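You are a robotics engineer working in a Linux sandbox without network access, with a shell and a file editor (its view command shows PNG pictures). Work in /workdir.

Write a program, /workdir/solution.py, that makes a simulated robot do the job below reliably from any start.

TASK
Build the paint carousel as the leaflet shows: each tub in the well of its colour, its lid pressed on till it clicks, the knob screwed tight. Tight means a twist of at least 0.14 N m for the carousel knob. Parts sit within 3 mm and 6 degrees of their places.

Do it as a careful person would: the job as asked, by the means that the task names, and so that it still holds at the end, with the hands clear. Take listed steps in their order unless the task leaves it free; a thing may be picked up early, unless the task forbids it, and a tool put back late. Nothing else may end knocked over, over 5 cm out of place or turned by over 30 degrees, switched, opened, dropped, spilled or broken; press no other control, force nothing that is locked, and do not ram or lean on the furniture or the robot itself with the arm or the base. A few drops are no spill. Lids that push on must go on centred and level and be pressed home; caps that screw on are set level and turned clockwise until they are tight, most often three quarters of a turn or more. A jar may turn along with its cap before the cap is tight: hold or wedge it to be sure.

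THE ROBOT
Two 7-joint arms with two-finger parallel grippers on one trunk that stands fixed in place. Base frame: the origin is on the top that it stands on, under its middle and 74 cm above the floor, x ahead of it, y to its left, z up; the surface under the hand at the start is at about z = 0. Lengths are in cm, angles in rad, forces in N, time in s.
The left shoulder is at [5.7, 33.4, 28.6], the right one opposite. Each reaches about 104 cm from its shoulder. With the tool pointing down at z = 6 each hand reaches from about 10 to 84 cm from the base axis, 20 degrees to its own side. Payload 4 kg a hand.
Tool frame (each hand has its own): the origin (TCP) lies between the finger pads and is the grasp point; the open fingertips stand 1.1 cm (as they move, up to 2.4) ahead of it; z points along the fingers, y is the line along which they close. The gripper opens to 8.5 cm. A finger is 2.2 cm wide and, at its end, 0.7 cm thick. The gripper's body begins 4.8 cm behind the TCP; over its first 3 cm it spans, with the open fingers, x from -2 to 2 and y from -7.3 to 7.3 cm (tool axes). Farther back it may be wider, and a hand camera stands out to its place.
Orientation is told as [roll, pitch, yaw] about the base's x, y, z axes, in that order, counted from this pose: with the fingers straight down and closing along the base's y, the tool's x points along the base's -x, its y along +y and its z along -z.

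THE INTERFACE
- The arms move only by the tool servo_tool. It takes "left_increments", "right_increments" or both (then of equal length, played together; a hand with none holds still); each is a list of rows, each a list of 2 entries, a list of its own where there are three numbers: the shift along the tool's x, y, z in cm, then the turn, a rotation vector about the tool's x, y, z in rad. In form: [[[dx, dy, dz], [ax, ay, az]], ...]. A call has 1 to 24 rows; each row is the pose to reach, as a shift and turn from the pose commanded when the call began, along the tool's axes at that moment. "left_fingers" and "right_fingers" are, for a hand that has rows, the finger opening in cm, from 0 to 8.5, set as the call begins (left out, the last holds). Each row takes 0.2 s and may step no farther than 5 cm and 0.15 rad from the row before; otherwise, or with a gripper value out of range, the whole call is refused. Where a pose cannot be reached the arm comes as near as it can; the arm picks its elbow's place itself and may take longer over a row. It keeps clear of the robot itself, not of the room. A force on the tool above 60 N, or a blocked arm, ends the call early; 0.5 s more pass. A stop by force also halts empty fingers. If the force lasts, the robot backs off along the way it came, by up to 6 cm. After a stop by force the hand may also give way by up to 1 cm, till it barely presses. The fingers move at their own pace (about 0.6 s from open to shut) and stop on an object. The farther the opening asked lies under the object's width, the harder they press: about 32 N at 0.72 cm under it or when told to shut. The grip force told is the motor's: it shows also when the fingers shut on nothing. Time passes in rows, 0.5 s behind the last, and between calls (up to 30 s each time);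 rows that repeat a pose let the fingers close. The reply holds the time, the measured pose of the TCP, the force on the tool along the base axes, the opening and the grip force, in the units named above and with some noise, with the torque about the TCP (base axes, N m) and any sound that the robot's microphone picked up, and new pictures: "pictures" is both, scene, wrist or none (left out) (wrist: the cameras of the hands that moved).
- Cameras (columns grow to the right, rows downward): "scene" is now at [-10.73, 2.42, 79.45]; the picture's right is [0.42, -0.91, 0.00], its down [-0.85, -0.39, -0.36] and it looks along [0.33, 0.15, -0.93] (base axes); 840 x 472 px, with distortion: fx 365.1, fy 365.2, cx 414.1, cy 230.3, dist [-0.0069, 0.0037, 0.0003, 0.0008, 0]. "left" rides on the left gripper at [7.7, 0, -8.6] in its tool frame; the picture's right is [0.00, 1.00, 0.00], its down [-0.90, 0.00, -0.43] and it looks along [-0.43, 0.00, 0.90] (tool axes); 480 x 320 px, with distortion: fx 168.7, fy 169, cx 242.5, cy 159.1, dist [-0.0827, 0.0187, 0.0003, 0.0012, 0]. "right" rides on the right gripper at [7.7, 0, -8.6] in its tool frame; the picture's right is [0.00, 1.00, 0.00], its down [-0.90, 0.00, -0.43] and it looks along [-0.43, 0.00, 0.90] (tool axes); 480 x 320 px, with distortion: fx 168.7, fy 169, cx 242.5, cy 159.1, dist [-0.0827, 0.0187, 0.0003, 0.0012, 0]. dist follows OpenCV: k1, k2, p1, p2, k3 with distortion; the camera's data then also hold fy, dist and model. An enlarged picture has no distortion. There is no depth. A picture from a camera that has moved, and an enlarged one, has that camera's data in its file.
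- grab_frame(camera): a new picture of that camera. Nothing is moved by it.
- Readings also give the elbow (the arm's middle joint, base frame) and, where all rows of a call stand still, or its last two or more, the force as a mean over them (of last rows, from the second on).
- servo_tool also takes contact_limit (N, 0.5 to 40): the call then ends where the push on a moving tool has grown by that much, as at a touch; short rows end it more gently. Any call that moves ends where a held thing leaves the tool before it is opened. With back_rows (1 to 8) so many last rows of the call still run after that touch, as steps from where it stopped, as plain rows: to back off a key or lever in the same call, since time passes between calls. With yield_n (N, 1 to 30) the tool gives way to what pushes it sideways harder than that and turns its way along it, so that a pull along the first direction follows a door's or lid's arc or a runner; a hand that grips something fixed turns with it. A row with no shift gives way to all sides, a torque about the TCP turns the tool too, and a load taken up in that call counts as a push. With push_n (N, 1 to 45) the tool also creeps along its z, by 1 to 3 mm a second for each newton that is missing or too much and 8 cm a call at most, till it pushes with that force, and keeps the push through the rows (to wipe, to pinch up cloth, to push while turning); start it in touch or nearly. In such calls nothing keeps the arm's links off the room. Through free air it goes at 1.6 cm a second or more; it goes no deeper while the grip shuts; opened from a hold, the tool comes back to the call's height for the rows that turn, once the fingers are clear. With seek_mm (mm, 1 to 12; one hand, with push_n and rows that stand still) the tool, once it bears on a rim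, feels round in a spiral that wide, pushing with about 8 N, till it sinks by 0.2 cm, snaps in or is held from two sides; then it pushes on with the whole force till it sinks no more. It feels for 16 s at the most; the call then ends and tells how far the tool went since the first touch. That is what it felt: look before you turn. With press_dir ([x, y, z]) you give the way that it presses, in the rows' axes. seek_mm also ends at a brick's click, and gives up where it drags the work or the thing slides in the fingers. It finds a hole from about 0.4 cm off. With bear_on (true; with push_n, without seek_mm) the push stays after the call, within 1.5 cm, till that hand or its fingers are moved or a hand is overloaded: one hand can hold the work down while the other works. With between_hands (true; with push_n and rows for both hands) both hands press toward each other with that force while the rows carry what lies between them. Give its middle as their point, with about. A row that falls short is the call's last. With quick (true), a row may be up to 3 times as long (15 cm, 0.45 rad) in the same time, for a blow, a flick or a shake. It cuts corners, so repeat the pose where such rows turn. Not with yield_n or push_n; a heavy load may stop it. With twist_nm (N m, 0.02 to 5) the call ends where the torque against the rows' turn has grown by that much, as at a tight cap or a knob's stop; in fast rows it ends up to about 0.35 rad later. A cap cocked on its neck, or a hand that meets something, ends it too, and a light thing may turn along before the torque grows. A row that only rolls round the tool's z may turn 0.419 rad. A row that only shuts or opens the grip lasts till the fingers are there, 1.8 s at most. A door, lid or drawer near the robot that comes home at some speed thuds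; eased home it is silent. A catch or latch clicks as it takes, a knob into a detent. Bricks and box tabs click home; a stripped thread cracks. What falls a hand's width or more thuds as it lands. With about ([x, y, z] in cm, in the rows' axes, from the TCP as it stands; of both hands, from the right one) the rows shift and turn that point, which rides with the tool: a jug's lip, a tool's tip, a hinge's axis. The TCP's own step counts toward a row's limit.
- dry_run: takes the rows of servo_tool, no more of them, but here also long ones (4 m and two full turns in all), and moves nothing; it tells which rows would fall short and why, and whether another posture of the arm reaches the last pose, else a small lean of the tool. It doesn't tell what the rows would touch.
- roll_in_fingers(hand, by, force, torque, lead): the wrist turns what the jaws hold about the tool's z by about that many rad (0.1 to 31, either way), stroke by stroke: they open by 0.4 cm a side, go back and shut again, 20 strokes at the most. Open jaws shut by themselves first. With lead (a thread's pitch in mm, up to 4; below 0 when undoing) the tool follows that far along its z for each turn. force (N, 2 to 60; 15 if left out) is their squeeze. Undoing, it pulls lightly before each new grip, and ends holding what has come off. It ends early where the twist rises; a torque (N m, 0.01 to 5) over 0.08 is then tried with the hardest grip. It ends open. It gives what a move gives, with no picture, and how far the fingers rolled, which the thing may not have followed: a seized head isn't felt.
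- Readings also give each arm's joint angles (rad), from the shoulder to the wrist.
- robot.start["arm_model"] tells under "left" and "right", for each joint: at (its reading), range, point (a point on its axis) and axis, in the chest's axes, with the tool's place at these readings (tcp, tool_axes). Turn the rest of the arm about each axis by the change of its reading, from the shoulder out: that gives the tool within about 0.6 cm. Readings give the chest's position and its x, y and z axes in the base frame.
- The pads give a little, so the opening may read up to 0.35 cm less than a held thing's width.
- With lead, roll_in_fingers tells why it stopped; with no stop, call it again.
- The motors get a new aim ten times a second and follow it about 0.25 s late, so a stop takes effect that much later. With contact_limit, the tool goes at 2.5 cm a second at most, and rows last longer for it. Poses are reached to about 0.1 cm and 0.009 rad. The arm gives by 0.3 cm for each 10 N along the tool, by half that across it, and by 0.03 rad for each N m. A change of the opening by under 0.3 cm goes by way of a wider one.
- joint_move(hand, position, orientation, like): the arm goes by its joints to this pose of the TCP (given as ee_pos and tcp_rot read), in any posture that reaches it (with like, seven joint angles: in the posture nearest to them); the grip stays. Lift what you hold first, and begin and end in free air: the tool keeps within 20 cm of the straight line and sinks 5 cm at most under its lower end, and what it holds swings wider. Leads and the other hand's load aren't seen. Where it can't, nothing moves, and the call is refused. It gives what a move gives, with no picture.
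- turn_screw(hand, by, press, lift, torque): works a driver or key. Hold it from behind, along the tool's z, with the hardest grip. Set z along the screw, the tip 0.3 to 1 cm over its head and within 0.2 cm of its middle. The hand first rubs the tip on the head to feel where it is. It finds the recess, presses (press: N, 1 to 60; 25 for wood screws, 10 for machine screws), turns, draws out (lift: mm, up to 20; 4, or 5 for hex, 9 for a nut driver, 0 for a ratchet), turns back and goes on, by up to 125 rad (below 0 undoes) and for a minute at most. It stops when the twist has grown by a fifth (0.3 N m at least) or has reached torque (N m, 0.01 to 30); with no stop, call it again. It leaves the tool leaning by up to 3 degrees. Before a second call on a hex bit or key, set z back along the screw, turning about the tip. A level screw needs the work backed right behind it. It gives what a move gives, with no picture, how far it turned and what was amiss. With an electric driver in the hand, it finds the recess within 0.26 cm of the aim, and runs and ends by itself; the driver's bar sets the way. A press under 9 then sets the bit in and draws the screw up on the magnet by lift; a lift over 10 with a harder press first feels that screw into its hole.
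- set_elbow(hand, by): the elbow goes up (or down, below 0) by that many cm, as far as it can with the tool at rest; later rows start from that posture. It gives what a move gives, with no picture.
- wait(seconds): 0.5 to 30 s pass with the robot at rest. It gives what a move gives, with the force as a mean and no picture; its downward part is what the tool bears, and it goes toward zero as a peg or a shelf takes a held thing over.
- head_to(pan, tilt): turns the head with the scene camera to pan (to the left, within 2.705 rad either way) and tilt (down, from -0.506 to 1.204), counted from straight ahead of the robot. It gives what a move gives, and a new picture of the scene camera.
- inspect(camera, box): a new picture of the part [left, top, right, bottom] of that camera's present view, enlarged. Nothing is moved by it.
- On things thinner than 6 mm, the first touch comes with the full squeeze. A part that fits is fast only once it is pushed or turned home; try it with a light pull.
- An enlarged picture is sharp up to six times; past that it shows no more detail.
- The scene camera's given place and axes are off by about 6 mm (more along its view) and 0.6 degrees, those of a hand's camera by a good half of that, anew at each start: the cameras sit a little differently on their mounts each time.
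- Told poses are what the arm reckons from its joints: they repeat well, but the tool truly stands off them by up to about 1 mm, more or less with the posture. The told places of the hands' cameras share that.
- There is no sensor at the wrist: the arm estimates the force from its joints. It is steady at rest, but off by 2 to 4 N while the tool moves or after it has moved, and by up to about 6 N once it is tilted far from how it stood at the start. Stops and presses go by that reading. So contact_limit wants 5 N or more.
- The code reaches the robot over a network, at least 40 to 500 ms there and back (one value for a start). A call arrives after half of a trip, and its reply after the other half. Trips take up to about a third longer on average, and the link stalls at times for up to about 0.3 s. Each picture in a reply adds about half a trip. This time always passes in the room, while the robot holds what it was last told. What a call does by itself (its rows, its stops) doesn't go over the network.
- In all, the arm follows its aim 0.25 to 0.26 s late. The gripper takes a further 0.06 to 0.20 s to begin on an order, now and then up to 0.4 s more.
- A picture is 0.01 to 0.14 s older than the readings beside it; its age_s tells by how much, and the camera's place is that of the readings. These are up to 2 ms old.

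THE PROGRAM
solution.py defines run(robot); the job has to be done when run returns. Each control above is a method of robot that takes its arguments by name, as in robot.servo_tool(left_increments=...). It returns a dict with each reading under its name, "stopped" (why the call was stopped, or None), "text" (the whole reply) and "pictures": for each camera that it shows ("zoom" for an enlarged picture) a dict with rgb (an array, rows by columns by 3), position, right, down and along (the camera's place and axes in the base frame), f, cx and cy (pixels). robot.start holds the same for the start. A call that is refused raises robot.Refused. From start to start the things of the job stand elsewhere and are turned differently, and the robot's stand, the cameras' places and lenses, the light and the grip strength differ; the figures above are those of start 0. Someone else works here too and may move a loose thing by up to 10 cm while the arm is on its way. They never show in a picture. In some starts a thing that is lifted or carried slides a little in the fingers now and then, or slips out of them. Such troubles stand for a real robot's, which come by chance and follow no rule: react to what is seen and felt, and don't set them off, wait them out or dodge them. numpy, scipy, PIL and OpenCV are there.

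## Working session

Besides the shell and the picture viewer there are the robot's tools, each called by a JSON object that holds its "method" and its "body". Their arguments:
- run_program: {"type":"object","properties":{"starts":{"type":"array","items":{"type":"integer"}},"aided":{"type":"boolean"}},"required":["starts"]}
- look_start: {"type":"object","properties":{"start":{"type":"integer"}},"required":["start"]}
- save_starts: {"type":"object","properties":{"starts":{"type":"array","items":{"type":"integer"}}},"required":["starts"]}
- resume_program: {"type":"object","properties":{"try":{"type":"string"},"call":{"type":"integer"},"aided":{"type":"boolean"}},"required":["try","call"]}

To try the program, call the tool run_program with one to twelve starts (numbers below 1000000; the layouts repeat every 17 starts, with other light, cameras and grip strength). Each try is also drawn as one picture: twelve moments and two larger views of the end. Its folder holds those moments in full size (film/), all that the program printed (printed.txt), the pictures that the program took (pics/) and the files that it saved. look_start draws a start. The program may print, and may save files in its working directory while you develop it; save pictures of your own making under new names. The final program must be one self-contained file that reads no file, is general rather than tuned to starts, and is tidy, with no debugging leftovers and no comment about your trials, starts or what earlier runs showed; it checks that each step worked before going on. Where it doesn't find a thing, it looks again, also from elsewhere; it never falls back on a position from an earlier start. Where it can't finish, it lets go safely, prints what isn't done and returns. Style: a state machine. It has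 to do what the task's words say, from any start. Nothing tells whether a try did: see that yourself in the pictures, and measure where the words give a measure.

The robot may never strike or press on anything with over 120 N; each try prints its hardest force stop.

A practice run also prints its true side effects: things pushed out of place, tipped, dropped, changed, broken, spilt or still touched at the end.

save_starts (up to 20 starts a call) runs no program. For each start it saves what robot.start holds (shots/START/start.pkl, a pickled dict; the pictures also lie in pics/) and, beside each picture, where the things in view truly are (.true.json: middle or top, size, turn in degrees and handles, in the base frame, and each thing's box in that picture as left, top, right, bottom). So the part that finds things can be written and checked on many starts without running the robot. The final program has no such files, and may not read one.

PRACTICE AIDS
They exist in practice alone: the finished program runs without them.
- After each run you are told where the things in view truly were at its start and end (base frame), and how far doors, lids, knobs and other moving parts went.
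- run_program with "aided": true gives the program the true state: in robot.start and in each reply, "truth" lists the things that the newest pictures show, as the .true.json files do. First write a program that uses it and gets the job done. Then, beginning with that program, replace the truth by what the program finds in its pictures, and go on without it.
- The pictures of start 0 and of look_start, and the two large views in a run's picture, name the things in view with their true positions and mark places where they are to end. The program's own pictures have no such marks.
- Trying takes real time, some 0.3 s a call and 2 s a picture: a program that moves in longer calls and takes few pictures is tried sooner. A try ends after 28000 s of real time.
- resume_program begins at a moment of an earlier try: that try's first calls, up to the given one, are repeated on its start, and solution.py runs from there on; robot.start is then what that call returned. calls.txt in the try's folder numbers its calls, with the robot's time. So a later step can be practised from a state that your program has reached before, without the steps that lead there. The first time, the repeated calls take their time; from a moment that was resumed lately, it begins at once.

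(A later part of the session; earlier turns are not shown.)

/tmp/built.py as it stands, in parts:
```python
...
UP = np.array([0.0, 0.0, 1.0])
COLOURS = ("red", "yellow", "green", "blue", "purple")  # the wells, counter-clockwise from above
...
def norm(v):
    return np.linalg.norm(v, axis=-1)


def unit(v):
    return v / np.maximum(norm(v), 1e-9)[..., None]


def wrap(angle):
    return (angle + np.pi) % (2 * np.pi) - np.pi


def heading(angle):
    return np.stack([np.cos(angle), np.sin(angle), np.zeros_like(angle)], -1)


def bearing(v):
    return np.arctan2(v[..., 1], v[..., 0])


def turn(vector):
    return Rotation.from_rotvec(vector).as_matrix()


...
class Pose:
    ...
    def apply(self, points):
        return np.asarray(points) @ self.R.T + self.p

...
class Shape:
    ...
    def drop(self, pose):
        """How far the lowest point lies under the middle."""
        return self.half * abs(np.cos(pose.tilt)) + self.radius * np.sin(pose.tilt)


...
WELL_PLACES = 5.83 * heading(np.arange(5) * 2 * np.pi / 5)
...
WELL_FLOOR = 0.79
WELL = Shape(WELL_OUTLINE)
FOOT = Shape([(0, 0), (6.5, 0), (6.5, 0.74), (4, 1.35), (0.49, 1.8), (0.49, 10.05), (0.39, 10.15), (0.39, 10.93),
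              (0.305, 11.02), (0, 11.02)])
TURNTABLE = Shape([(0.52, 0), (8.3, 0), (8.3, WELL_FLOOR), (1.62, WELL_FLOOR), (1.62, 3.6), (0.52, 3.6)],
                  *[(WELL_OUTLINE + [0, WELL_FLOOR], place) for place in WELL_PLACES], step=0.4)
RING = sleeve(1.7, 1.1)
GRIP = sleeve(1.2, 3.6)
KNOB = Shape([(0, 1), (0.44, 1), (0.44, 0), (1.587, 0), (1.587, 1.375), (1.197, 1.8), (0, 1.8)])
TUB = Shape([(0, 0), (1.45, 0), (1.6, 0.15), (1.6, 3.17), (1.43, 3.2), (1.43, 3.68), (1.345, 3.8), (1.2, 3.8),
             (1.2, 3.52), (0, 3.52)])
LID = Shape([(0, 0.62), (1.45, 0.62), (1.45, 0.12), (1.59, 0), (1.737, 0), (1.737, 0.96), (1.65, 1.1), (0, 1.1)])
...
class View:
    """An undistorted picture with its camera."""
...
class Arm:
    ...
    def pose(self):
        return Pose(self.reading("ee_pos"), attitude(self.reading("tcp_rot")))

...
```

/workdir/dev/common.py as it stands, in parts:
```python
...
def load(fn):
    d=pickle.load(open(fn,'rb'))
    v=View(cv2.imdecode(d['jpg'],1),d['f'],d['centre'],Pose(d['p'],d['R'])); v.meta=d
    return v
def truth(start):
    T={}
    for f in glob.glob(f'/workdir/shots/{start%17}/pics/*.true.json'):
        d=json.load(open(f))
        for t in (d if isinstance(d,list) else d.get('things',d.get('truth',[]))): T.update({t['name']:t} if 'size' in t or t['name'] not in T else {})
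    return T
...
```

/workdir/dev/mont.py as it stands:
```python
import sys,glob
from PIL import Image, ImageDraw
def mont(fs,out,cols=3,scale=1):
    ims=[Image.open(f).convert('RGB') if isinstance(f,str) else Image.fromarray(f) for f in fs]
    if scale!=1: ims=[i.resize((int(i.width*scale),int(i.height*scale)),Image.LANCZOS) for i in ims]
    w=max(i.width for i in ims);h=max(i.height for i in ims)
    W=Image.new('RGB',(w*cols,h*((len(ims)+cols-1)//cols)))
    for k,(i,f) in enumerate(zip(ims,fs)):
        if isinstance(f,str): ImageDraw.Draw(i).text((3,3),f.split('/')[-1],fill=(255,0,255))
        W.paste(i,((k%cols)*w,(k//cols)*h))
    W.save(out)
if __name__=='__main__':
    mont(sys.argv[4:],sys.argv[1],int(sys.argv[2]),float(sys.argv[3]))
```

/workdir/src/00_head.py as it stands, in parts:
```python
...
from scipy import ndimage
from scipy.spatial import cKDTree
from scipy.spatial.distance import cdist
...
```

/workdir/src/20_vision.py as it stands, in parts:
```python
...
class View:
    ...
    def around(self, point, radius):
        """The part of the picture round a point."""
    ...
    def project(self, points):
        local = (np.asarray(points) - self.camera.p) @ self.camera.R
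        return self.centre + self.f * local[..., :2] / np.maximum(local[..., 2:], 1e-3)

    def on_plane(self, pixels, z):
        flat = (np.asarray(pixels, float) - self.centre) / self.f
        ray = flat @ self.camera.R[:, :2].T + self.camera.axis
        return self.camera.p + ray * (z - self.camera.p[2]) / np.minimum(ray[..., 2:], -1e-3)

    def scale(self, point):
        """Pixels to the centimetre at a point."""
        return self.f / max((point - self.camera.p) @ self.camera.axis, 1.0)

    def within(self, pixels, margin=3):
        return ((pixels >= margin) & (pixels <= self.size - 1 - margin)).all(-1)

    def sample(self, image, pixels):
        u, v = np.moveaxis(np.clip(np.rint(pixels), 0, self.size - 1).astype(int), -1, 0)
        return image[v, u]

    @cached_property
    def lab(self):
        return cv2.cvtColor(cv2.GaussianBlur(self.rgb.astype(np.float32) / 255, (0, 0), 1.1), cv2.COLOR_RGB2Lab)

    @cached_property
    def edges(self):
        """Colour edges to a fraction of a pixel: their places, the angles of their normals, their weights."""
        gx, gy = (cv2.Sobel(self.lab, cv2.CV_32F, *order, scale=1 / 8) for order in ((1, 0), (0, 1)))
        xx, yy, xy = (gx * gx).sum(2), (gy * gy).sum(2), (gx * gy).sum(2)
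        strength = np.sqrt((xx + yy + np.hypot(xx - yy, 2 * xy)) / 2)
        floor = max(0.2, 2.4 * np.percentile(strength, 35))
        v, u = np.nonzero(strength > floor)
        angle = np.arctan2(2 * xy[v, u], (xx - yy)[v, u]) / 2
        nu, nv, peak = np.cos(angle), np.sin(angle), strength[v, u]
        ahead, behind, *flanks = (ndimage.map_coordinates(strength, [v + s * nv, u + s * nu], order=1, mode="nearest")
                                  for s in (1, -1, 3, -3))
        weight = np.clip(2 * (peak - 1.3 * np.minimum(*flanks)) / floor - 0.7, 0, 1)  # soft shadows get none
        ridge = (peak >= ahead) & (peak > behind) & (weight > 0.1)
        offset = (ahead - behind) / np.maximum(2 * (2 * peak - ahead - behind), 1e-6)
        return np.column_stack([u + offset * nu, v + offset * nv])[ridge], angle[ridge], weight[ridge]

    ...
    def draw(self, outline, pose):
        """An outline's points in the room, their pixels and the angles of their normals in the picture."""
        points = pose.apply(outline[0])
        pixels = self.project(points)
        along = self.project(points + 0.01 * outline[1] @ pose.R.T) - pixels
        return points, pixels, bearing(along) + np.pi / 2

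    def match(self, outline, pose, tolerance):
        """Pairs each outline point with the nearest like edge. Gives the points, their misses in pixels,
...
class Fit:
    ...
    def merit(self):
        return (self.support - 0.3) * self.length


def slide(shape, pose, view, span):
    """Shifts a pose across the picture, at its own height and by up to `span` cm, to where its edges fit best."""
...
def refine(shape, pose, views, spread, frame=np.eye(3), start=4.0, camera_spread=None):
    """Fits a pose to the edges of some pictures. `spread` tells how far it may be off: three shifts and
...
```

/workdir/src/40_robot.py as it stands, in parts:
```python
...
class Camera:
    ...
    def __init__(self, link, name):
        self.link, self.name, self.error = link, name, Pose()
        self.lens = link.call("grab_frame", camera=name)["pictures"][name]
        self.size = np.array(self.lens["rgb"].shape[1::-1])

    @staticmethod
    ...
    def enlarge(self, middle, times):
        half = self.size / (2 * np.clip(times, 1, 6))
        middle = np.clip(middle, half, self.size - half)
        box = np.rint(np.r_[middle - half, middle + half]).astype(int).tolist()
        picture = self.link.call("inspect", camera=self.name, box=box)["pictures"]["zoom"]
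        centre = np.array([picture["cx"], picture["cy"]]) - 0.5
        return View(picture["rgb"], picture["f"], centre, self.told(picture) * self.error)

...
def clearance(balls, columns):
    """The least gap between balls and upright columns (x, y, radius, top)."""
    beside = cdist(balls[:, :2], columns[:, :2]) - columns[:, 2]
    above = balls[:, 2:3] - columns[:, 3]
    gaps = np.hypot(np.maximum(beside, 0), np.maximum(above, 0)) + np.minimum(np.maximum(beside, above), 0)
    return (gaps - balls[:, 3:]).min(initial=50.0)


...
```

```bash
cd /workdir && cat > src/30_find.py <<'EOF'
# ---------------------------------------------------------------- finding things

PAINTS = {  # hue and its leeway in degrees, range of saturation, range of brightness
    "red": (357, 16, 0.30, 1.0, 0.15, 1.0),
    "yellow": (53, 12, 0.42, 1.0, 0.30, 1.0),
    "green": (120, 28, 0.24, 1.0, 0.12, 1.0),
    "blue": (221, 20, 0.28, 1.0, 0.20, 1.0),
    "purple": (280, 28, 0.20, 1.0, 0.15, 1.0),
    "slate": (150, 50, 0.08, 0.5, 0.10, 0.7),
    "black": (0, 180, 0.0, 0.27, 0.0, 0.62),
    "white": (0, 180, 0.0, 0.19, 0.40, 1.0),
    "brown": (38, 27, 0.0, 1.0, 0.0, 1.0),
    "cloth": (30, 30, 0.52, 1.0, 0.15, 1.0),
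}
CELL = 0.3
GRID = np.mgrid[-3:102:CELL, -78:78:CELL, 0:1][..., 0].transpose(1, 2, 0)  # the table's plane, as far as the arms reach


def painted(view, paint):
    hue, leeway, *bounds = PAINTS[paint]
    h, s, v = view.hsv
    return ((abs((h - hue + 180) % 360 - 180) <= leeway) & (s >= bounds[0]) & (s <= bounds[1])
            & (v > bounds[2]) & (v <= bounds[3])).astype(np.float32)


def from_above(view, image, z):
    """An image laid on the grid at height z."""
    return cv2.remap(image, np.clip(view.project(GRID + z * UP), -9, 9999).astype(np.float32), None, cv2.INTER_LINEAR)


def blurred(plan, width):
    return cv2.GaussianBlur(plan.astype(np.float32), (0, 0), width / CELL)


def edge_plan(view, z, factor=1.0):
    """Centimetres of edge to the square centimetre on the grid at height z."""
    pixels, _, weight = view.edges
    points = view.on_plane(pixels, z)
    length = (points - view.camera.p) @ view.camera.axis / view.f
    bounds = np.column_stack([GRID[0, 0, :2] - CELL / 2, GRID[-1, -1, :2] + CELL / 2])
    return np.histogram2d(*points[:, :2].T, GRID.shape[:2], bounds, weights=weight * length * factor / CELL**2)[0]


def peaks(plan, floor):
    cells = (plan > floor) & (plan == ndimage.maximum_filter(plan, 9))
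    return GRID[cells][np.argsort(-plan[cells])]


def small_things(view, z):
    """High on the grid where edges of all directions crowd together."""
    total, *parts = (blurred(edge_plan(view, z, factor), 1.25) for factor in (1.0, *heading(2 * view.edges[1]).T[:2]))
    return total - np.hypot(*parts)


def paint_share(view, paint, middle, radius):
    spots = middle + radius * np.linspace(0.2, 0.9, 60)[:, None] * heading(2.4 * np.arange(60)) @ view.camera.R.T
    return view.sample(painted(view, paint), view.project(spots)).mean()


def stances(shape):
    """The ways in which a loose part may rest: upright, leaning, lying, and the same upside down."""
    kinds = [(0.0, 1), (0.4, 8), (np.pi / 2, 18), (np.pi, 1), (np.pi - 0.4, 8)]
    return [turn(tilt * heading(2 * np.pi * k / count)) for tilt, count in kinds[:3 if shape in (RING, GRIP) else 5]
            for k in range(count)]


def fit_loose(shape, point, view, span=1.3, floors=(0.45,)):
    """The best fit of a part that shows near a point, whichever way it rests."""
    def rank(fit):
        return fit.merit - 0.4 * fit.pose.tilt

    near, pixel = view.around(point, span + 3), view.project(point)
    guesses = [slide(shape, Pose(view.on_plane(pixel, floor + shape.drop(Pose(R=R))), R), near, span)
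               for floor in floors for R in stances(shape)]
    guesses = guesses[:1] + sorted(guesses[1:], key=rank)[-3:]
    return max((refine(shape, guess.pose, [near], [1, 1, 0.7, 0.15, 0.15, 0.15], start=max(2, 0.14 * near.scale(point)))
                for guess in guesses), key=rank)


def find_foot(view):
    seeds = peaks(blurred(from_above(view, painted(view, "slate"), 1.0), 3.5), 0.3)[:4]
    fits = []
    for seed in seeds:
        near = view.around(seed + 3 * UP, 11)
        guess = slide(FOOT, Pose(seed + FOOT.half * UP), near, 3.5)
        fits.append(refine(FOOT, guess.pose, [near], [1, 1, 0.3, 1e-3, 1e-3, 1e-3]))
    return max(fits, key=lambda fit: fit.merit, default=Fit(Pose(), 0.0, 0.0))


def find_turntable(view, floor, sway):
    """Finds the five coloured wells in their order, and from them the turntable."""
    z = floor + WELL_FLOOR + WELL.height
    rim = (abs(norm(np.mgrid[-8:9, -8:9].T * CELL) - 1.85) < 0.25).astype(np.float32)
    wells = [np.sqrt(abs(cv2.filter2D(from_above(view, painted(view, colour), z - 0.3), -1, rim / rim.sum())))
             for colour in COLOURS]
    votes = []
    for R in turn(np.linspace(0, 2 * np.pi, 90, endpoint=False)[:, None] * UP):
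        shifts = np.rint(-(WELL_PLACES @ R.T)[:, :2] / CELL).astype(int)
        plan = sum(np.roll(well, shift, (0, 1)) for well, shift in zip(wells, shifts))
        votes.append((plan.max(), Pose(GRID.reshape(-1, 3)[plan.argmax()] + (floor + TURNTABLE.half) * UP, R)))
    guess = max(votes, key=lambda vote: vote[0])[1]
    near = view.around(guess.p, 10)
    return refine(TURNTABLE, slide(TURNTABLE, guess, near, 1.0).pose, [near], [1, 1, 10 * sway, sway, sway, 0.1],
                  start=0.25 * near.scale(guess.p))


def find_leaflet(view):
    """Columns that fill the leaflet's stand: a white A3 sheet that leans back."""
    def sheet(across, up):
        return np.stack(np.broadcast_arrays(0.454 * up, across, 0.891 * up), -1).reshape(-1, 3)

    def border(out):
        across, up = np.linspace(-21 - out, 21 + out, 9), np.linspace(-out, 29.7 + out, 7)
        return np.vstack([sheet(across, up[[0, -1], None]), sheet(across[[0, -1], None], up)])

    def whiteness(points, blur):
        pixels = view.project(points)
        return (view.within(pixels) * (view.sample(blur, pixels) - 0.5)).mean(-1)

    white, best = painted(view, "white"), (0, np.array([50.0, 0, 0]), 0.0)
    for step, count, turns in ((3.0, 20, np.arange(42) * 0.15), (1.0, 4, np.arange(-3, 4) * 0.05), (0.3, 4, np.arange(-4, 5) * 0.01)):
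        blur = cv2.blur(white, (int(step * view.scale(best[1])) + 1,) * 2)
        places = best[1] + step * np.mgrid[-count:count + 1, -count:count + 1, 0:1].reshape(3, -1).T
        tries = []
        for yaw in best[2] + turns:
            inner, middle, outer = (whiteness(places[:, None] + border(out) @ turn(yaw * UP).T, blur)
                                    for out in (-step - 0.2, -9, step + 0.2))
            score = inner + middle / 2 - outer
            tries.append((score.max(), places[score.argmax()], yaw))
        best = max(tries, key=lambda entry: entry[0])
    points = Pose(best[1], turn(best[2] * UP)).apply(sheet(np.linspace(-20.4, 20.4, 28), np.arange(1.5, 42, 3.0)[:, None]))
    return np.column_stack([points[:, :2], np.full(len(points), 0.9), np.minimum(points[:, 2], 27)])


def find_heaps(view):
    """Columns under all that may be part of a heap of cloth."""
    cloth = cv2.morphologyEx(painted(view, "cloth"), cv2.MORPH_CLOSE, np.ones((5, 5)))
    layers = np.cumprod([from_above(view, cloth, z) > 0.5 for z in range(1, 13)], 0)
    inside = ndimage.distance_transform_edt(ndimage.binary_opening(layers[0], iterations=int(2.7 / CELL))) * CELL
    tops = np.minimum(layers.sum(0), 2 + 2 * inside)[::5, ::5]
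    cells = inside[::5, ::5] > 0.4
    return np.column_stack([GRID[::5, ::5][cells][:, :2], np.full(cells.sum(), 1.0), tops[cells]])


EOF
python - <<'EOF'
p='/workdir/src/20_vision.py'; s=open(p).read()
s=s.replace('''    @cached_property
    def lab(self):
        return cv2.cvtColor(cv2.GaussianBlur(self.rgb.astype(np.float32) / 255, (0, 0), 1.1), cv2.COLOR_RGB2Lab)
''','''    def smooth(self, colour_space):
        return cv2.cvtColor(cv2.GaussianBlur(self.rgb.astype(np.float32) / 256, (0, 0), 1.1), colour_space)

    @cached_property
    def hsv(self):
        return cv2.split(self.smooth(cv2.COLOR_RGB2HSV))
''').replace('''        gx, gy = (cv2.Sobel(self.lab,''','''        lab = self.smooth(cv2.COLOR_RGB2Lab)
        gx, gy = (cv2.Sobel(lab,''').replace('(self.support - 0.3)','(self.support - 0.42)')
open(p,'w').write(s)
EOF
cd dev && cat > det1.py <<'EOF'
from common import *
import time
np.set_printoptions(precision=2,suppress=True,linewidth=170)
ims=[]
for s in (17,19,21,24,25,27):
    v=load(f'/workdir/runs/011_start{s}/survey.pkl'); T=truth(s); t0=time.time()
    f=find_foot(v); t1=time.time(); tt=find_turntable(v,.45,.05); t2=time.time(); L=find_leaflet(v); t3=time.time(); H=find_heaps(v); t4=time.time()
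    print(s,'foot',f.pose.p-T['carousel foot']['centre'],round(f.support,2),'tt',tt.pose.p-T['carousel turntable']['centre'],round(tt.support,2),round(np.degrees(wrap(bearing(tt.pose.R[:,0])-np.radians(T['carousel turntable'].get('yaw',0)-90)))),'leaf',L[:,:2].mean(0)-T['carousel leaflet']['centre'][:2],len(H),np.diff([t0,t1,t2,t3,t4]))
    im=from_above(v,v.rgb,1.5).copy(); st=small_things(v,1.5)
    im=cv2.resize(im,None,fx=2,fy=2)
    def px(p): return (int((p[1]+78)/CELL*2),int((p[0]+3)/CELL*2))
    for c in np.vstack([L,H]): cv2.circle(im,px(c),1,(255,0,int(c[3]*9)),-1)
    for p in peaks(st,.2): cv2.circle(im,px(p),int(20*st[round((p[0]+3)/CELL),round((p[1]+78)/CELL)]),(0,255,255),1)
    ims.append(im[::-1,::-1][50:,100:-100])
mont(ims,'/workdir/pics/a.png',2,.85)
EOF
python det1.py
```

```text
17 foot [-0.21  0.62  0.34] 0.75 tt [-0.09  0.85  0.12] 0.68 0 leaf [0.33 0.7 ] 103 [0.3  0.2  0.45 0.14]
19 foot [0.31 0.19 0.71] 0.74 tt [0.62 0.37 0.39] 0.7 0 leaf [ 0.93 -0.01] 63 [0.22 0.24 0.52 0.11]Traceback (most recent call last):
  File "/workdir/dev/det1.py", line 8, in <module>
    print(s,'foot',f.pose.p-T['carousel foot']['centre'],round(f.support,2),'tt',tt.pose.p-T['carousel turntable']['centre'],round(tt.support,2),round(np.degrees(wrap(bearing(tt.pose.R[:,0])-np.radians(T['carousel turntable'].get('yaw',0)-90)))),'leaf',L[:,:2].mean(0)-T['carousel leaflet']['centre'][:2],len(H),np.diff([t0,t1,t2,t3,t4]))
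                                                                                                                                                                                                                                                                             ~^^^^^^^^^^^^^^^^^^^^
KeyError: 'carousel leaflet'
```

View /workdir/pics/a.png

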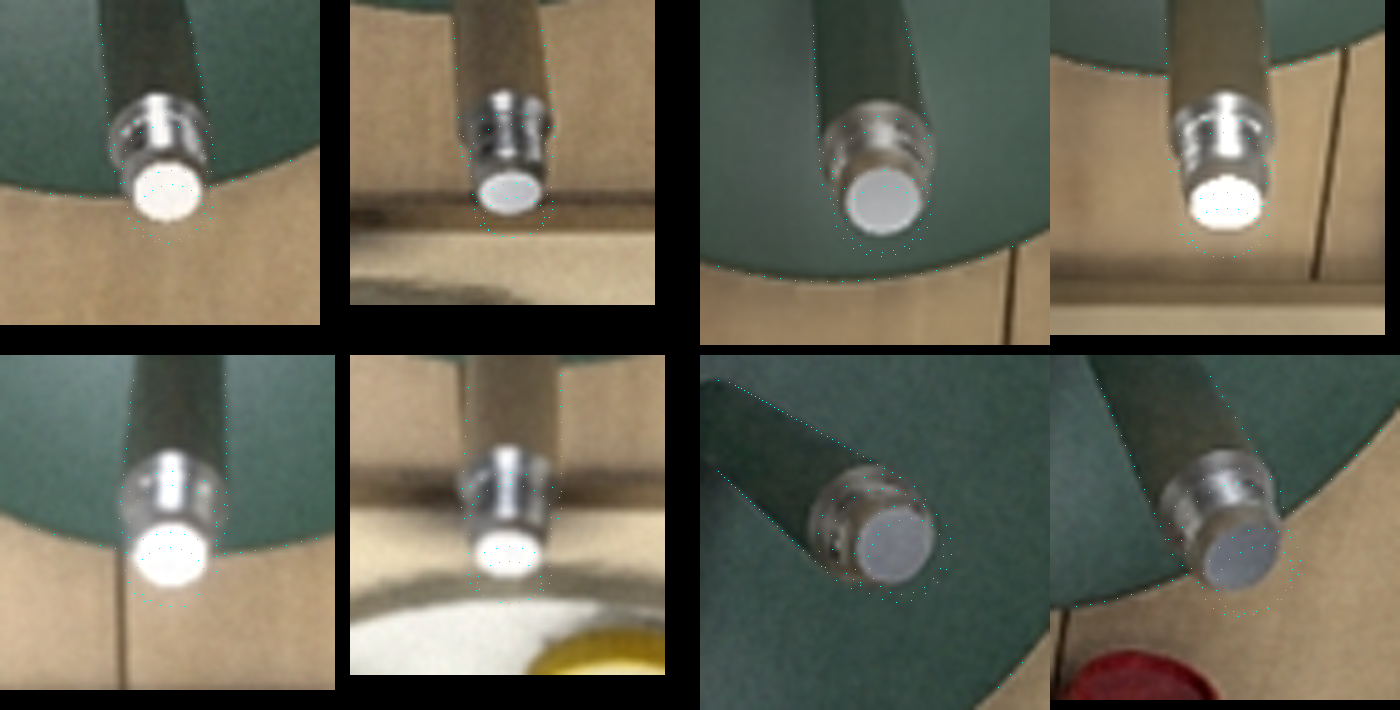

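```bash
cd /workdir/dev && sed -i "s/T\['carousel leaflet'\]\['centre'\]/T.get('carousel leaflet',{'centre':[0,0]})['centre']/" det1.py && rm /workdir/pics/a.png && python det1.py
```

```text
17 foot [-0.21  0.62  0.34] 0.75 tt [-0.09  0.85  0.12] 0.68 0 leaf [0.33 0.7 ] 103 [0.27 0.2  0.49 0.11]
19 foot [0.31 0.19 0.71] 0.74 tt [0.62 0.37 0.39] 0.7 0 leaf [ 0.93 -0.01] 63 [0.21 0.33 0.55 0.1 ]
21 foot [-0.22  0.33 -0.62] 0.72 tt [-0.07  0.48 -0.83] 0.71 0 leaf [61.13 20.3 ] 124 [0.15 0.2  0.43 0.09]
24 foot [-0.14 -0.29 -0.9 ] 0.72 tt [-0.03 -0.08 -0.88] 0.46 0 leaf [60.83 14.31] 279 [0.12 0.22 0.48 0.1 ]
25 foot [ 0.95  0.26 -0.06] 0.81 tt [ 0.83  0.49 -0.25] 0.69 0 leaf [0.49 0.23] 25 [0.1  0.17 0.44 0.09]
27 foot [ 0.37 -0.79  0.32] 0.71 tt [ 0.55 -0.61  0.08] 0.71 0 leaf [ 0.73 -0.9 ] 150 [0.12 0.21 0.49 0.11]
```

View /workdir/pics/a.png

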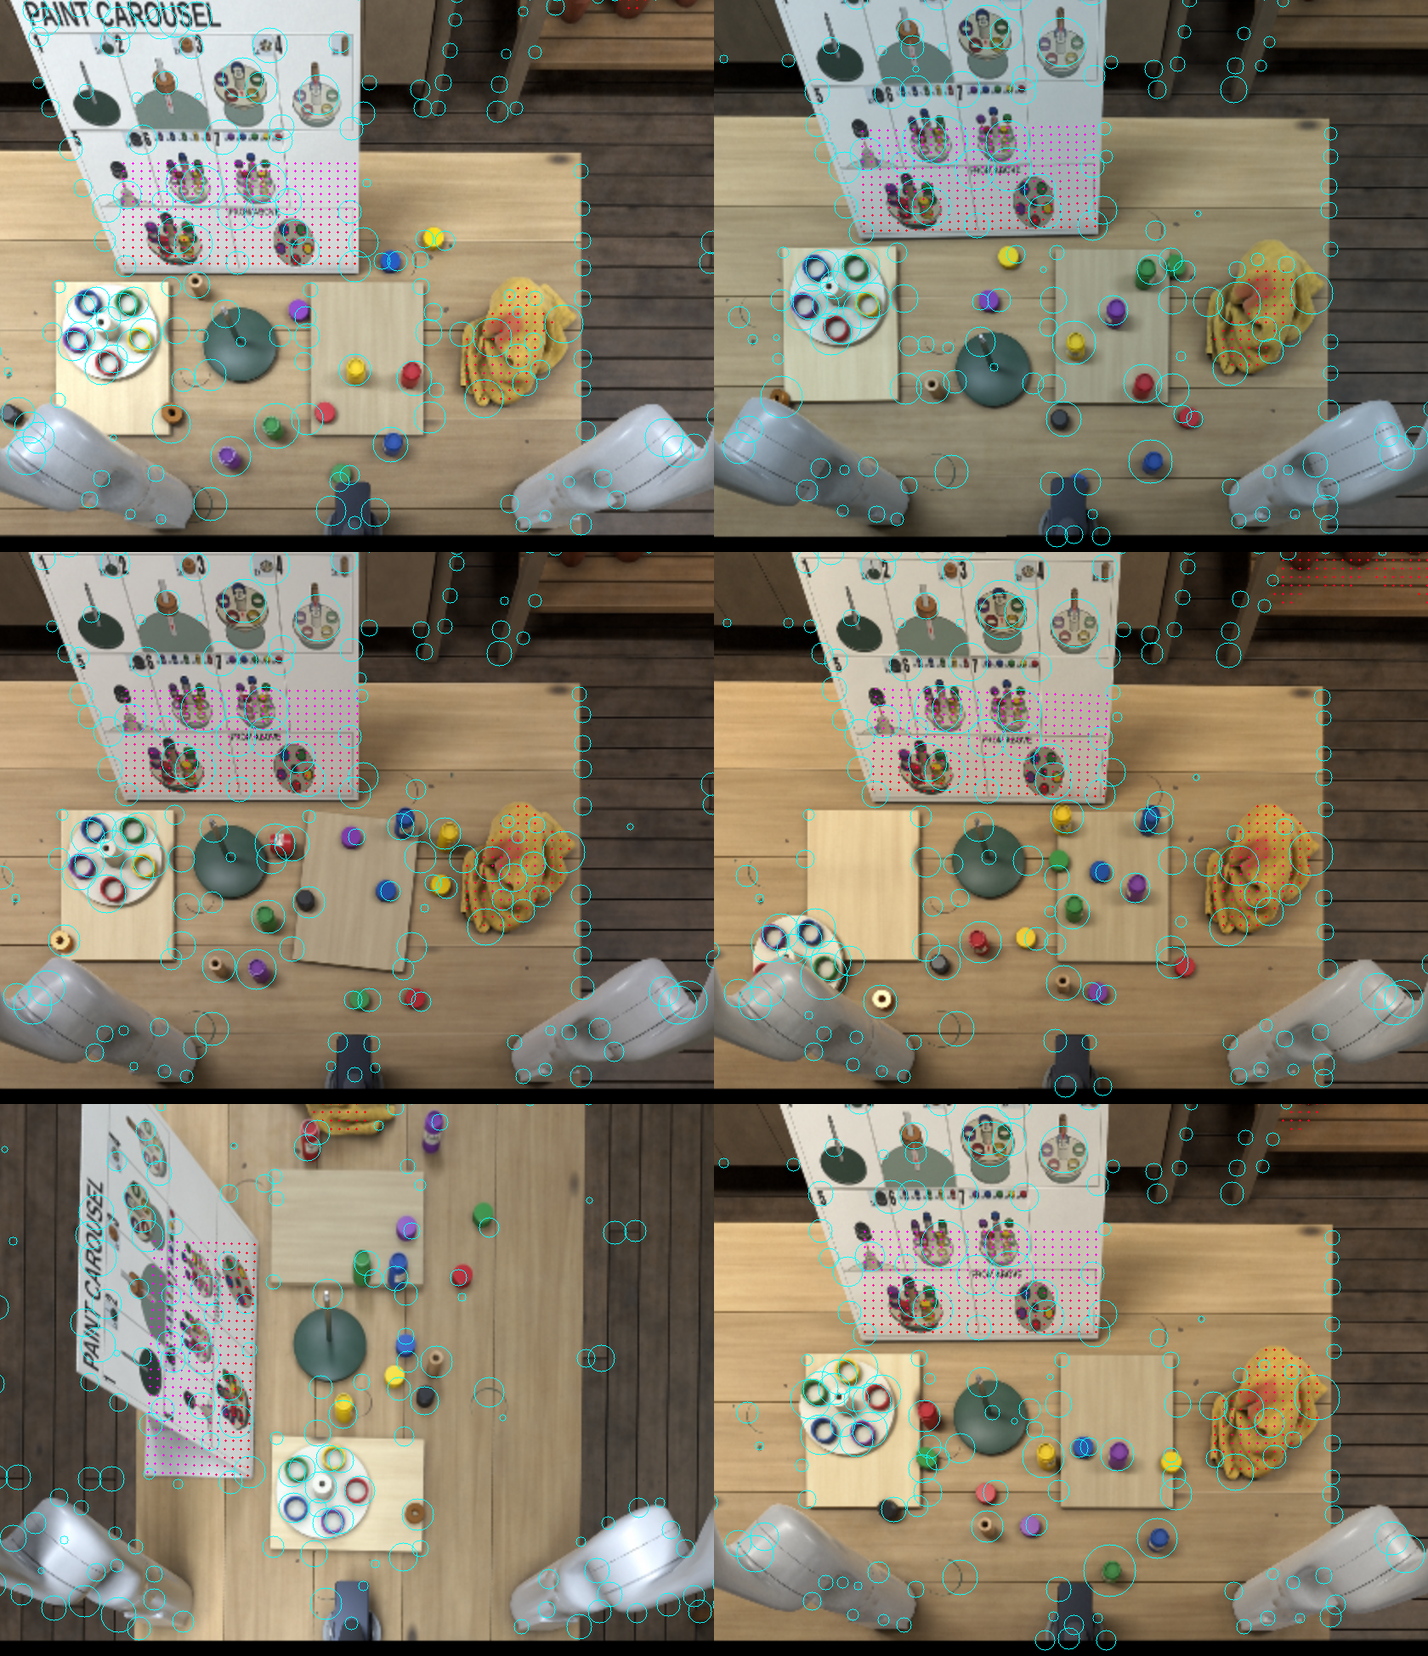

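```bash
cd /workdir && python - <<'EOF'
p='/workdir/src/30_find.py'; s=open(p).read()
a=s.index('def small_things'); b=s.index('def paint_share')
s=s[:a]+'''def roundness(view, z):
    """High on the grid where edges of all directions crowd together."""
    def harmonic(order):
        return np.hypot(*(blurred(edge_plan(view, z, factor), 1.25) for factor in heading(order * view.edges[1]).T[:2]))

    return harmonic(0) - 0.8 * harmonic(2) - 0.5 * harmonic(4)


'''+s[b:]
s=s.replace('''def painted(view, paint):''','''def colour_gain(rgb):
    """The factors that take a camera's colour cast out, judged by the bright wood that fills its picture."""
    h, s, v = cv2.split(cv2.cvtColor(rgb.astype(np.float32), cv2.COLOR_RGB2HSV))
    wood = rgb[(abs(h - 38) < 23) & (s > 0.15) & (v > np.median(v))]
    gain = np.clip(WOOD / np.median(wood / wood[:, 1:2], 0), 0.85, 1.15) if len(wood) else np.ones(3)
    return gain / gain.max()


def painted(view, paint):''').replace('''CELL = 0.3''','''WOOD = np.array([1.165, 1.0, 0.75])
CELL = 0.3''').replace('(30, 30, 0.52,','(30, 30, 0.54,')
s=s.replace('''def find_foot(view):''','''def identify(parts, point, view, **search):
    """Which of the parts shows near a point: the best (fit, part), or None."""
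    found = []
    for part in parts:
        if paint_share(view, part.paint, point, 1.5) > 0.2:
            fit = fit_loose(part.shape, point, view, **search)
            if fit.support > 0.5 and fit.merit > 3.5 and paint_share(view, part.paint, fit.pose.p, part.shape.radius) > 0.3:
                found.append((fit, part))
    return max(found, key=lambda entry: entry[0].merit, default=None)


def likely_places(view, paint):
    """Points at which a small part of a paint may lie, the likeliest first."""
    share = blurred(from_above(view, painted(view, paint), 1.5), 0.9)
    return peaks(share**2 * np.sqrt(np.maximum(roundness(view, 1.5), 0)), 0.08) + 1.5 * UP


def find_foot(view):''')
open(p,'w').write(s)
p='/workdir/src/40_robot.py'; s=open(p).read()
s=s.replace('''        self.size = np.array(self.lens["rgb"].shape[1::-1])
''','''        self.size, self.gain = np.array(self.lens["rgb"].shape[1::-1]), colour_gain(self.lens["rgb"])
''').replace('View(picture["rgb"], picture["f"]','View(picture["rgb"] * self.gain, picture["f"]')
open(p,'w').write(s)
p='/workdir/dev/common.py'; s=open(p).read()
s=s.replace("    return v\n","    if '011_' in fn: v.rgb=(v.rgb*colour_gain(v.rgb)).astype(np.uint8)\n    return v\n",1)
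open(p,'w').write(s)
EOF
cd dev && cat > det2.py <<'EOF'
from common import *
import time
from types import SimpleNamespace as NS
np.set_printoptions(precision=1,suppress=True,linewidth=170)
parts=[NS(name='bearing ring',shape=RING,paint='brown'),NS(name='carrying grip',shape=GRIP,paint='brown'),NS(name='carousel knob',shape=KNOB,paint='black')]+[NS(name=f'{c} paint tub',shape=TUB,paint=c) for c in COLOURS]+[NS(name=f'{c} tub lid',shape=LID,paint=c) for c in COLOURS]
for s in (17,19,21,24,25,27):
    v=load(f'/workdir/runs/011_start{s}/{sys.argv[1]}.pkl'); T=truth(s); t0=time.time()
    cols=np.vstack([find_leaflet(v),find_heaps(v)]) if sys.argv[1]=='survey' else np.zeros((0,4))
    out=[]
    for paint in ('brown','black')+COLOURS:
        seeds=[p for p in likely_places(v,paint) if norm(p-T['carousel turntable']['centre'])>8.5 and clearance(np.column_stack([p+np.arange(2,30)[:,None]*unit(v.camera.p-p),np.zeros(28)]),cols)>0][:12]
        for i,p in enumerate(seeds):
            r=identify([q for q in parts if q.paint==paint],p,v)
            if r:
                f,q=r; t=T.get(q.name,{}); e=norm(f.pose.p-t.get('centre',0))
                out.append(f"{q.name[:3]}{q.name.split()[-1]}#{i} {f.support:.2f}/{f.merit:.0f}"+(f" t{np.degrees(f.pose.tilt):.0f}/{t.get('tilt')}" if f.pose.tilt>.15 or t.get('tilt') else '')+(f" BAD{f.pose.p}" if e>2.2 else ''))
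    print(s,round(time.time()-t0),len(out),' | '.join(out))
EOF
python det2.py survey & python det2.py sweep > /tmp/o.txt; wait; cat /tmp/o.txt
```

```text
17 8 17 bearing#0 0.75/13 t27/25 | cargrip#2 0.75/12 | cargrip#3 0.54/4 t101/0 BAD[ 6.  27.2  2.3] | bearing#5 0.61/7 t3/25 BAD[ 51.8 -13.5   1.9] | bearing#9 0.62/8 t3/25 BAD[ 51.5 -13.5   2.3] | carknob#6 0.84/11 | carknob#8 0.58/4 t90/0 BAD[10.2 33.9  2. ] | redtub#0 0.80/12 t178/0 | redlid#1 0.81/11 t11/0 | yeltub#0 0.79/12 t174/0 | yellid#1 0.81/10 | gretub#0 0.69/14 | grelid#1 0.70/8 t12/0 | blutub#0 0.76/10 t179/0 | blulid#1 0.84/11 t32/0 BAD[47.3 -6.   2.4] | purtub#0 0.66/13 | purlid#1 0.80/11
19 9 14 bearing#0 0.54/5 t27/23 BAD[34.5 -1.   0.2] | cargrip#3 0.74/11 | bearing#5 0.59/7 t3/23 BAD[47.8 10.7  2.7] | carknob#8 0.93/13 | carknob#11 0.57/4 t90/0 BAD[ 10.9 -33.5   2. ] | redtub#0 0.75/11 t176/0 | redlid#1 0.78/10 | yeltub#0 0.61/10 | yellid#1 0.78/10 | gretub#0 0.73/11 t176/0 | grelid#1 0.75/8 t20/20 | blulid#0 0.74/9 t23/0 BAD[ 13.8 -15.4  -1.7] | purtub#0 0.69/9 t176/0 | purlid#1 0.78/10
21 8 15 cargrip#1 0.77/12 | bearing#2 0.81/15 | bearing#6 0.59/6 t91/0 BAD[10.5 33.3  2.3] | bearing#7 0.60/7 BAD[ 35.5 -14.9   1.3] | carknob#5 0.82/10 | redlid#0 0.81/11 t12/0 | redtub#1 0.53/4 t90/90 | yeltub#0 0.72/11 t176/0 | yellid#1 0.80/11 | gretub#0 0.61/10 | grelid#1 0.78/10 t15/0 | blutub#0 0.73/11 t176/0 | blulid#1 0.81/11 | purtub#0 0.72/16 | purlid#1 0.81/11
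24 8 13 cargrip#1 0.72/11 | bearing#3 0.60/7 BAD[26.   7.8  1.6] | carknob#9 0.95/13 | redtub#0 0.62/10 | redlid#1 0.80/11 | yeltub#0 0.71/10 t176/0 | yellid#1 0.79/10 | gretub#0 0.74/10 t180/0 | grelid#1 0.81/11 | blutub#0 0.60/9 | blulid#1 0.81/11 | purtub#0 0.72/10 t178/0 | purlid#1 0.80/10 t14/0
25 7 19 cargrip#0 0.84/15 | bearing#1 0.79/15 | bearing#4 0.74/10 t73/0 BAD[ 40.6 -24.2   3. ] | bearing#5 0.66/8 t89/0 BAD[58.8  5.1  1.9] | cargrip#8 0.65/5 t85/0 BAD[5.6 5.6 2.1] | bearing#10 0.59/7 BAD[46.1 -6.8  1.5] | carknob#6 0.77/9 | redtub#0 0.73/11 t167/0 | redlid#1 0.80/11 t49/0 | redtub#2 0.73/11 t167/0 | yeltub#0 0.74/11 t176/0 | yellid#1 0.80/11 | gretub#0 0.64/11 BAD[65.9 -1.   1. ] | grelid#1 0.84/11 | blulid#0 0.85/12 t34/0 | blutub#1 0.58/8 | purlid#0 0.79/9 | purtub#1 0.75/11 t167/0 BAD[ 86.3 -13.1   3.8] | purtub#2 0.75/11 t166/0 BAD[ 86.2 -13.1   3.9]
27 9 15 bearing#0 0.53/4 t27/None BAD[33.7  4.4 -0.5] | cargrip#2 0.73/11 | cargrip#4 0.61/6 t76/0 BAD[ 38.7 -26.5   2.9] | bearing#11 0.84/14 t91/None BAD[55.5 -4.6  1.8] | carknob#2 0.57/4 t90/27 BAD[11.2 33.   2.4] | redtub#0 0.69/9 t177/0 | redlid#1 0.81/11 | yeltub#0 0.61/10 | yellid#1 0.81/11 | gretub#0 0.67/13 | grelid#1 0.75/9 t16/18 | blutub#0 0.55/7 | blulid#1 0.79/10 | purtub#0 0.57/8 | purlid#1 0.77/10
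17 4 12 cargrip#0 0.73/11 | bearing#1 0.69/10 t26/25 | bearing#3 0.81/8 t89/25 BAD[49.3 40.5  2.6] | bearing#9 0.54/4 t74/25 BAD[28.1 29.   1.2] | bearing#11 0.58/5 t94/25 BAD[36.4 53.7  2.1] | carknob#3 0.70/7 | carknob#4 0.67/6 t91/0 BAD[ 2.4 40.8  3.2] | carknob#11 0.68/7 t90/0 BAD[ 3.  40.8  2.6] | redlid#0 0.75/8 | grelid#0 0.71/8 t18/0 BAD[17.3 12.2 -0.2] | grelid#1 0.77/7 | purtub#0 0.59/9
19 4 8 cargrip#1 0.67/9 | bearing#2 0.64/8 t27/23 | bearing#4 0.63/8 t27/23 | carknob#0 0.73/7 | carknob#4 0.70/7 t90/0 BAD[ 2.6 41.9  3.1] | carknob#5 0.59/4 t89/0 BAD[-1.2  4.8  2. ] | carknob#10 0.63/6 t90/0 BAD[27.4 73.4  1.3] | carknob#11 0.63/6 t88/0 BAD[ 3.6 41.9  1.3]
21 3 9 bearing#0 0.73/12 | cargrip#1 0.74/11 | bearing#3 0.84/13 t90/0 BAD[54.1 40.9  2.2] | carknob#3 0.64/5 t90/0 BAD[ 3.9 42.4  3.3] | carknob#7 0.65/6 t91/0 BAD[28.  76.2  1.8] | carknob#10 0.64/5 t90/0 BAD[ 3.9 42.4  3.3] | carknob#11 0.64/6 t90/0 BAD[28.  76.1  0.8] | gretub#0 0.66/8 t177/0 | purlid#0 0.71/8 t16/0 BAD[19.4 15.1  0.5]
24 4 11 bearing#0 0.80/15 | bearing#1 0.58/6 BAD[27.3  9.3  0.8] | cargrip#5 0.60/4 t85/0 BAD[40.2 59.7  1. ] | bearing#9 0.57/5 t49/0 BAD[56.4 74.   1.4] | carknob#1 0.71/7 | carknob#3 0.79/6 t90/0 BAD[-1.5 40.2  1.8] | carknob#8 0.66/6 t89/0 BAD[ 4.1 41.5  2.6] | carknob#10 0.64/6 t90/0 BAD[28.6 73.8  0.9] | carknob#11 0.65/6 t90/0 BAD[ 3.9 41.5  3.1] | redtub#0 0.68/9 t177/0 | yellid#0 0.74/8
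25 3 5 bearing#0 0.56/5 t102/0 BAD[47.2 66.8  2.2] | bearing#3 0.63/7 t90/0 BAD[65.4 67.9  4.8] | cargrip#4 0.68/8 t100/0 BAD[60.3 49.1  1.7] | bearing#8 0.61/4 t90/0 BAD[61.7 72.4  3.1] | carknob#5 0.67/5 t91/0 BAD[28.6 72.8  4.8]
27 4 8 cargrip#0 0.81/14 | bearing#1 0.75/11 t52/None BAD[12.9 44.1  1.5] | carknob#2 0.66/5 t27/27 | carknob#7 0.69/6 t91/27 BAD[25.4 73.6  1.9] | redtub#0 0.63/6 t178/0 | redlid#1 0.75/9 | grelid#0 0.73/8 t16/18 | purlid#0 0.73/8
```

```bash
cd /workdir && python - <<'EOF'
p='/workdir/src/30_find.py'; s=open(p).read()
a=s.index('def paint_share'); b=s.index('def likely_places')
s=s[:a]+'''def credit(shape, paint, pose, view):
    """How well a part at a pose explains a picture, in centimetres of edge. Its silhouette has to part the
    paint from something else all round, and the edges inside it have to be its own."""
    outline, scale = view.outline(shape, pose), view.scale(pose.p)
    if len(outline[0]) < 30 or len(view.edges[0]) == 0 or not view.within(view.project(pose.p), scale):
        return -99.0
    _, pixels, angle = view.draw(outline, pose)
    tolerance, sides = 0.6 + 0.025 * scale, ConvexHull(pixels).equations
    outward = pixels @ sides[:, :2].T + sides[:, 2]
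    rim = outward.max(1) > -0.01 * scale
    normal = sides[outward[rim].argmax(1), :2]
    inner, outer = (pixels[rim] + sign * (1.2 + 0.08 * scale) * normal for sign in (-1, 1))
    mask = painted(view, paint)
    parted = np.minimum(norm(view.sample(view.lab, inner) - view.sample(view.lab, outer)) / 6, 1)
    parted *= view.match(outline, pose, tolerance)[3][rim] * (0.5 + 0.5 * view.sample(mask, inner))
    closed = np.average(parted, weights=1 / (normal @ normal.T > 0.93).sum(1))
    inside = (view.edges[0] @ sides[:, :2].T + sides[:, 2]).max(1) < -2 * tolerance
    places, angles, weights = (column[inside] for column in view.edges)
    apart = places[:, None] - pixels
    own = ((abs((apart * heading(angle)[:, :2]).sum(2)) < 1.3 * tolerance) & (norm(apart) < shape.step * scale)
           & (np.cos(2 * (angles[:, None] - angle)) > 0.7)).any(1)
    return 30 * (closed - 0.5) + (weights * np.where(own, closed, -0.4)).sum() / scale


def stances(shape):
    """The ways in which a loose part may rest, by kind: upright, leaning, lying, and upside down."""
    kinds = [(0.0, 1), (0.4, 8), (np.pi / 2, 18), (np.pi, 1), (np.pi - 0.4, 8)]
    return [turn(tilt * heading(np.arange(count) * 2 * np.pi / count))
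            for tilt, count in kinds[:3 if shape in (RING, GRIP) else 5]]


def fit_loose(part, point, view, floors=(0.45,)):
    """The best (credit, pose) of a part that shows near a point, whichever way it rests."""
    near, pixel, fits = view.around(point, 4.2), view.project(point), []
    for floor, kind in itertools.product(floors, stances(part.shape)):
        place = view.on_plane(pixel, floor + part.shape.drop(Pose(R=kind[0])))
        guess = max((slide(part.shape, Pose(place, R), near, 1.3) for R in kind), key=lambda fit: fit.merit).pose
        pose = refine(part.shape, guess, [near], [1, 1, 0.4, 0.06, 0.06, 0.15], start=max(2, 0.14 * near.scale(point))).pose
        oddness = 0.8 * min(pose.tilt, 1.6) + 2 * max(abs(pose.p[2] - place[2]) - 0.7, 0) + 0.2 * floor
        fits.append((credit(part.shape, part.paint, pose, near) - oddness, pose))
    return max(fits, key=lambda fit: fit[0])


def identify(parts, point, view, **search):
    """Which of the parts shows near a point: the best (credit, pose, part)."""
    patch = view.around(point, 1.0)
    fits = [(*fit_loose(part, point, view, **search), part) for part in parts if painted(patch, part.paint).mean() > 0.12]
    return max(fits, key=lambda fit: fit[0], default=(-99.0, None, None))


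'''+s[b:]
open(p,'w').write(s)
p='/workdir/src/20_vision.py'; s=open(p).read()
s=s.replace('''    @cached_property
    def hsv(self):''','''    @cached_property
    def lab(self):
        return self.smooth(cv2.COLOR_RGB2Lab)

    @cached_property
    def hsv(self):''').replace('''        lab = self.smooth(cv2.COLOR_RGB2Lab)
        gx, gy = (cv2.Sobel(lab,''','''        gx, gy = (cv2.Sobel(self.lab,''').replace('(self.support - 0.42)','(self.support - 0.25)')
open(p,'w').write(s)
p='/workdir/src/00_head.py'; s=open(p).read()
s=s.replace('import cKDTree','import ConvexHull, cKDTree')
open(p,'w').write(s)
EOF
cd dev && python - <<'EOF'
s=open('det2.py').read()
a=s.index('            r=identify'); b=s.index('    print(s,')
s=s[:a]+'''            if any(norm(v.project(p)-v.project(g))<2.3*v.scale(p) for g in got): continue
            c,pose,q=identify([q for q in parts if q.paint==paint],p,v)
            if c>0:
                t=T.get(q.name,{}); e=norm(pose.p-t.get('centre',0))
                if c>5: got.append(pose.p)
                out.append(f"{q.name[:1]}{q.name.split()[-1]}{i} {c:.0f}"+(f" t{np.degrees(pose.tilt):.0f}/{t.get('tilt')}" if pose.tilt>.15 or t.get('tilt') else '')+(f" BAD{pose.p[:2].round()}" if e>2.6 else ''))
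'''+s[b:]
s=s.replace("('brown','black')+COLOURS","COLOURS+('black','brown')").replace("out=[]","out=[];got=[]").replace('[:12]','[:20]')
open('det2.py','w').write(s)
EOF
python det2.py survey & python det2.py sweep > /tmp/o.txt; wait; cat /tmp/o.txt
```

```text
17 8 15 rtub0 18 | rlid1 14 | ytub0 16 | ylid1 14 | gtub0 16 | glid1 6 | btub0 8 | blid1 13 | ptub0 15 | plid1 9 | cknob0 0 t23/0 BAD[1. 1.] | cknob6 11 | bring0 14 t25/25 | cgrip2 7 | bring12 2 t90/25 BAD[49.  0.]
19 10 12 rtub0 21 | rlid1 14 | ytub0 12 | ylid1 14 | gtub0 17 | glid1 14 t20/20 | btub0 15 | ptub0 13 | plid1 12 | cknob8 17 | cgrip3 8 | bring16 1 t88/23 BAD[55. -4.]
21 10 13 rlid0 12 t9/0 | rtub1 0 t89/90 | ytub0 13 | ylid1 11 | gtub0 10 | glid1 8 | btub0 15 | blid1 13 | ptub0 16 | plid1 13 | cknob5 14 | cgrip1 8 | bring2 20
24 9 12 rtub0 9 | rlid1 15 | ytub0 14 | ylid1 12 | gtub0 13 | glid1 11 | btub0 17 | blid1 14 | ptub0 15 | plid1 11 t11/0 | cknob9 16 | cgrip1 11
25 7 13 rtub0 7 t9/0 | rlid1 14 | ytub0 14 | ylid1 12 | gtub0 12 | glid1 14 | blid0 14 | btub1 13 | plid0 15 | ptub1 12 | cknob6 10 | cgrip0 16 | bring1 19
27 10 12 rtub0 14 | rlid1 15 | ytub0 15 | ylid1 16 | gtub0 11 | glid1 10 t14/18 | btub0 12 | blid1 16 | ptub0 16 | plid1 14 t161/0 | cknob13 3 t26/27 | cgrip2 10
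17 5 8 rlid0 18 | gtub0 15 | glid1 14 | ptub0 15 | cknob3 6 | cgrip0 15 | bring1 15 t26/25 | bring3 0 t90/25 BAD[49. 40.]
19 5 4 cknob0 4 | cgrip1 9 | bring2 1 t28/23 | bring4 2 t11/23
21 5 4 gtub0 13 | ptub0 14 | bring0 17 | cgrip1 13
24 4 4 rtub0 17 | ylid0 16 | cknob1 9 | bring0 19
25 4 0 
27 5 6 rtub0 14 | rlid1 15 | gtub0 6 t22/0 BAD[31. 27.] | plid0 15 | cgrip0 17 | bring1 15 BAD[12. 44.]
```

```bash
cd /workdir && grep -l -i "heard" runs/*/printed.txt; grep -h -i -B2 "heard" runs/*/printed.txt | cut -c1-260 | head -12; grep -h -n "push_n" runs/00[5-9]*/solution.py runs/010*/solution.py | sort -u | cut -c1-260 | head -12; grep -h "joint" runs/011_start17/calls.txt | head -3 | cut -c1-300; python -c "
import pickle;d=pickle.load(open('shots/0/start.pkl','rb'));print(list(d));print(d['arm_model']['left']['range'],d['arm_model']['left']['axis'][-1],d['arm_model']['left']['tool_axes'],d['arm_model']['left']['point'][:2])"
```

```text
runs/009_start3/printed.txt
hold 0 time: 434.4 | left_ee_pos: [41.31, 1.66, 10.34] | left_tcp_rot: [0.005, 0.005, 2.793] | left_wrist_force: [0.2, 2.0, 9.3] | left_mean force: [0.1, 1.96, 8.62] | left_wrist_torque: [-0.4, 0.1, -0.01] | left_opening: 0.0 | left_grasp_force: 20.1 | left jo
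    [('foot', [35.8, 3.7, 5.5], 145.0, 0), ('turntable', [35.8, 3.7, 4.7], -3.0, 2), ('tub', [41.2, 1.7, 5.5], -166.0, 2), ('lid', [41.2, 1.7, 7.4], 83.0, 0)]
hold 0 time: 437.0 | left_ee_pos: [41.34, 1.63, 10.25] | left_tcp_rot: [0.005, 0.003, 2.793] | left_wrist_force: [-0.6, 2.3, 14.6] | left_mean force: [-0.48, 2.42, 13.95] | left_wrist_torque: [-0.28, 0.17, -0.01] | left_opening: 0.0 | left_grasp_force: 19.9 | 
68:        r=robot.servo_tool(left_increments=[[[0,0,0],[0,0,.1*i]] for i in range(1,13)],push_n=10,twist_nm=.25); L.take(r)
77:        r=robot.servo_tool(left_increments=[[[0,0,0],[0,0,0]]]*6+[[[0,0,0],[0,0,.02*i]] for i in range(1,19)],push_n=20,twist_nm=tq); L.take(r)
84:            r=hold(L,0,n=8,push_n=n); st(robot,(col,'turnt','foot'))
4 10.0 s joint_move
6 19.2 s joint_move
32 49.1 s joint_move
['stopped', 'text', 'time', 'left_ee_pos', 'left_tcp_rot', 'left_wrist_force', 'left_wrist_torque', 'left_opening', 'left_grasp_force', 'left_joint angles', 'left_elbow', 'right_ee_pos', 'right_tcp_rot', 'right_wrist_force', 'right_wrist_torque', 'right_opening', 'right_grasp_force', 'right_joint angles', 'right_elbow', 'chest position', 'chest axes', 'head pan, tilt', 'pictures', 'arm_model']
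[[-3.05433, 3.05433], [-2.19911, 2.19911], [-3.05433, 3.05433], [0.03491, 2.53073], [-3.05433, 3.05433], [-2.04204, 2.04204], [-3.05433, 3.05433]] [0.0003, -0.0002, -1.0] [[-1.0, -0.0008, -0.0003], [-0.0008, 1.0, -0.0002], [0.0003, -0.0002, -1.0]] [[6.0, 33.0, -12.83], [5.66, 33.41, 0.0]]
```

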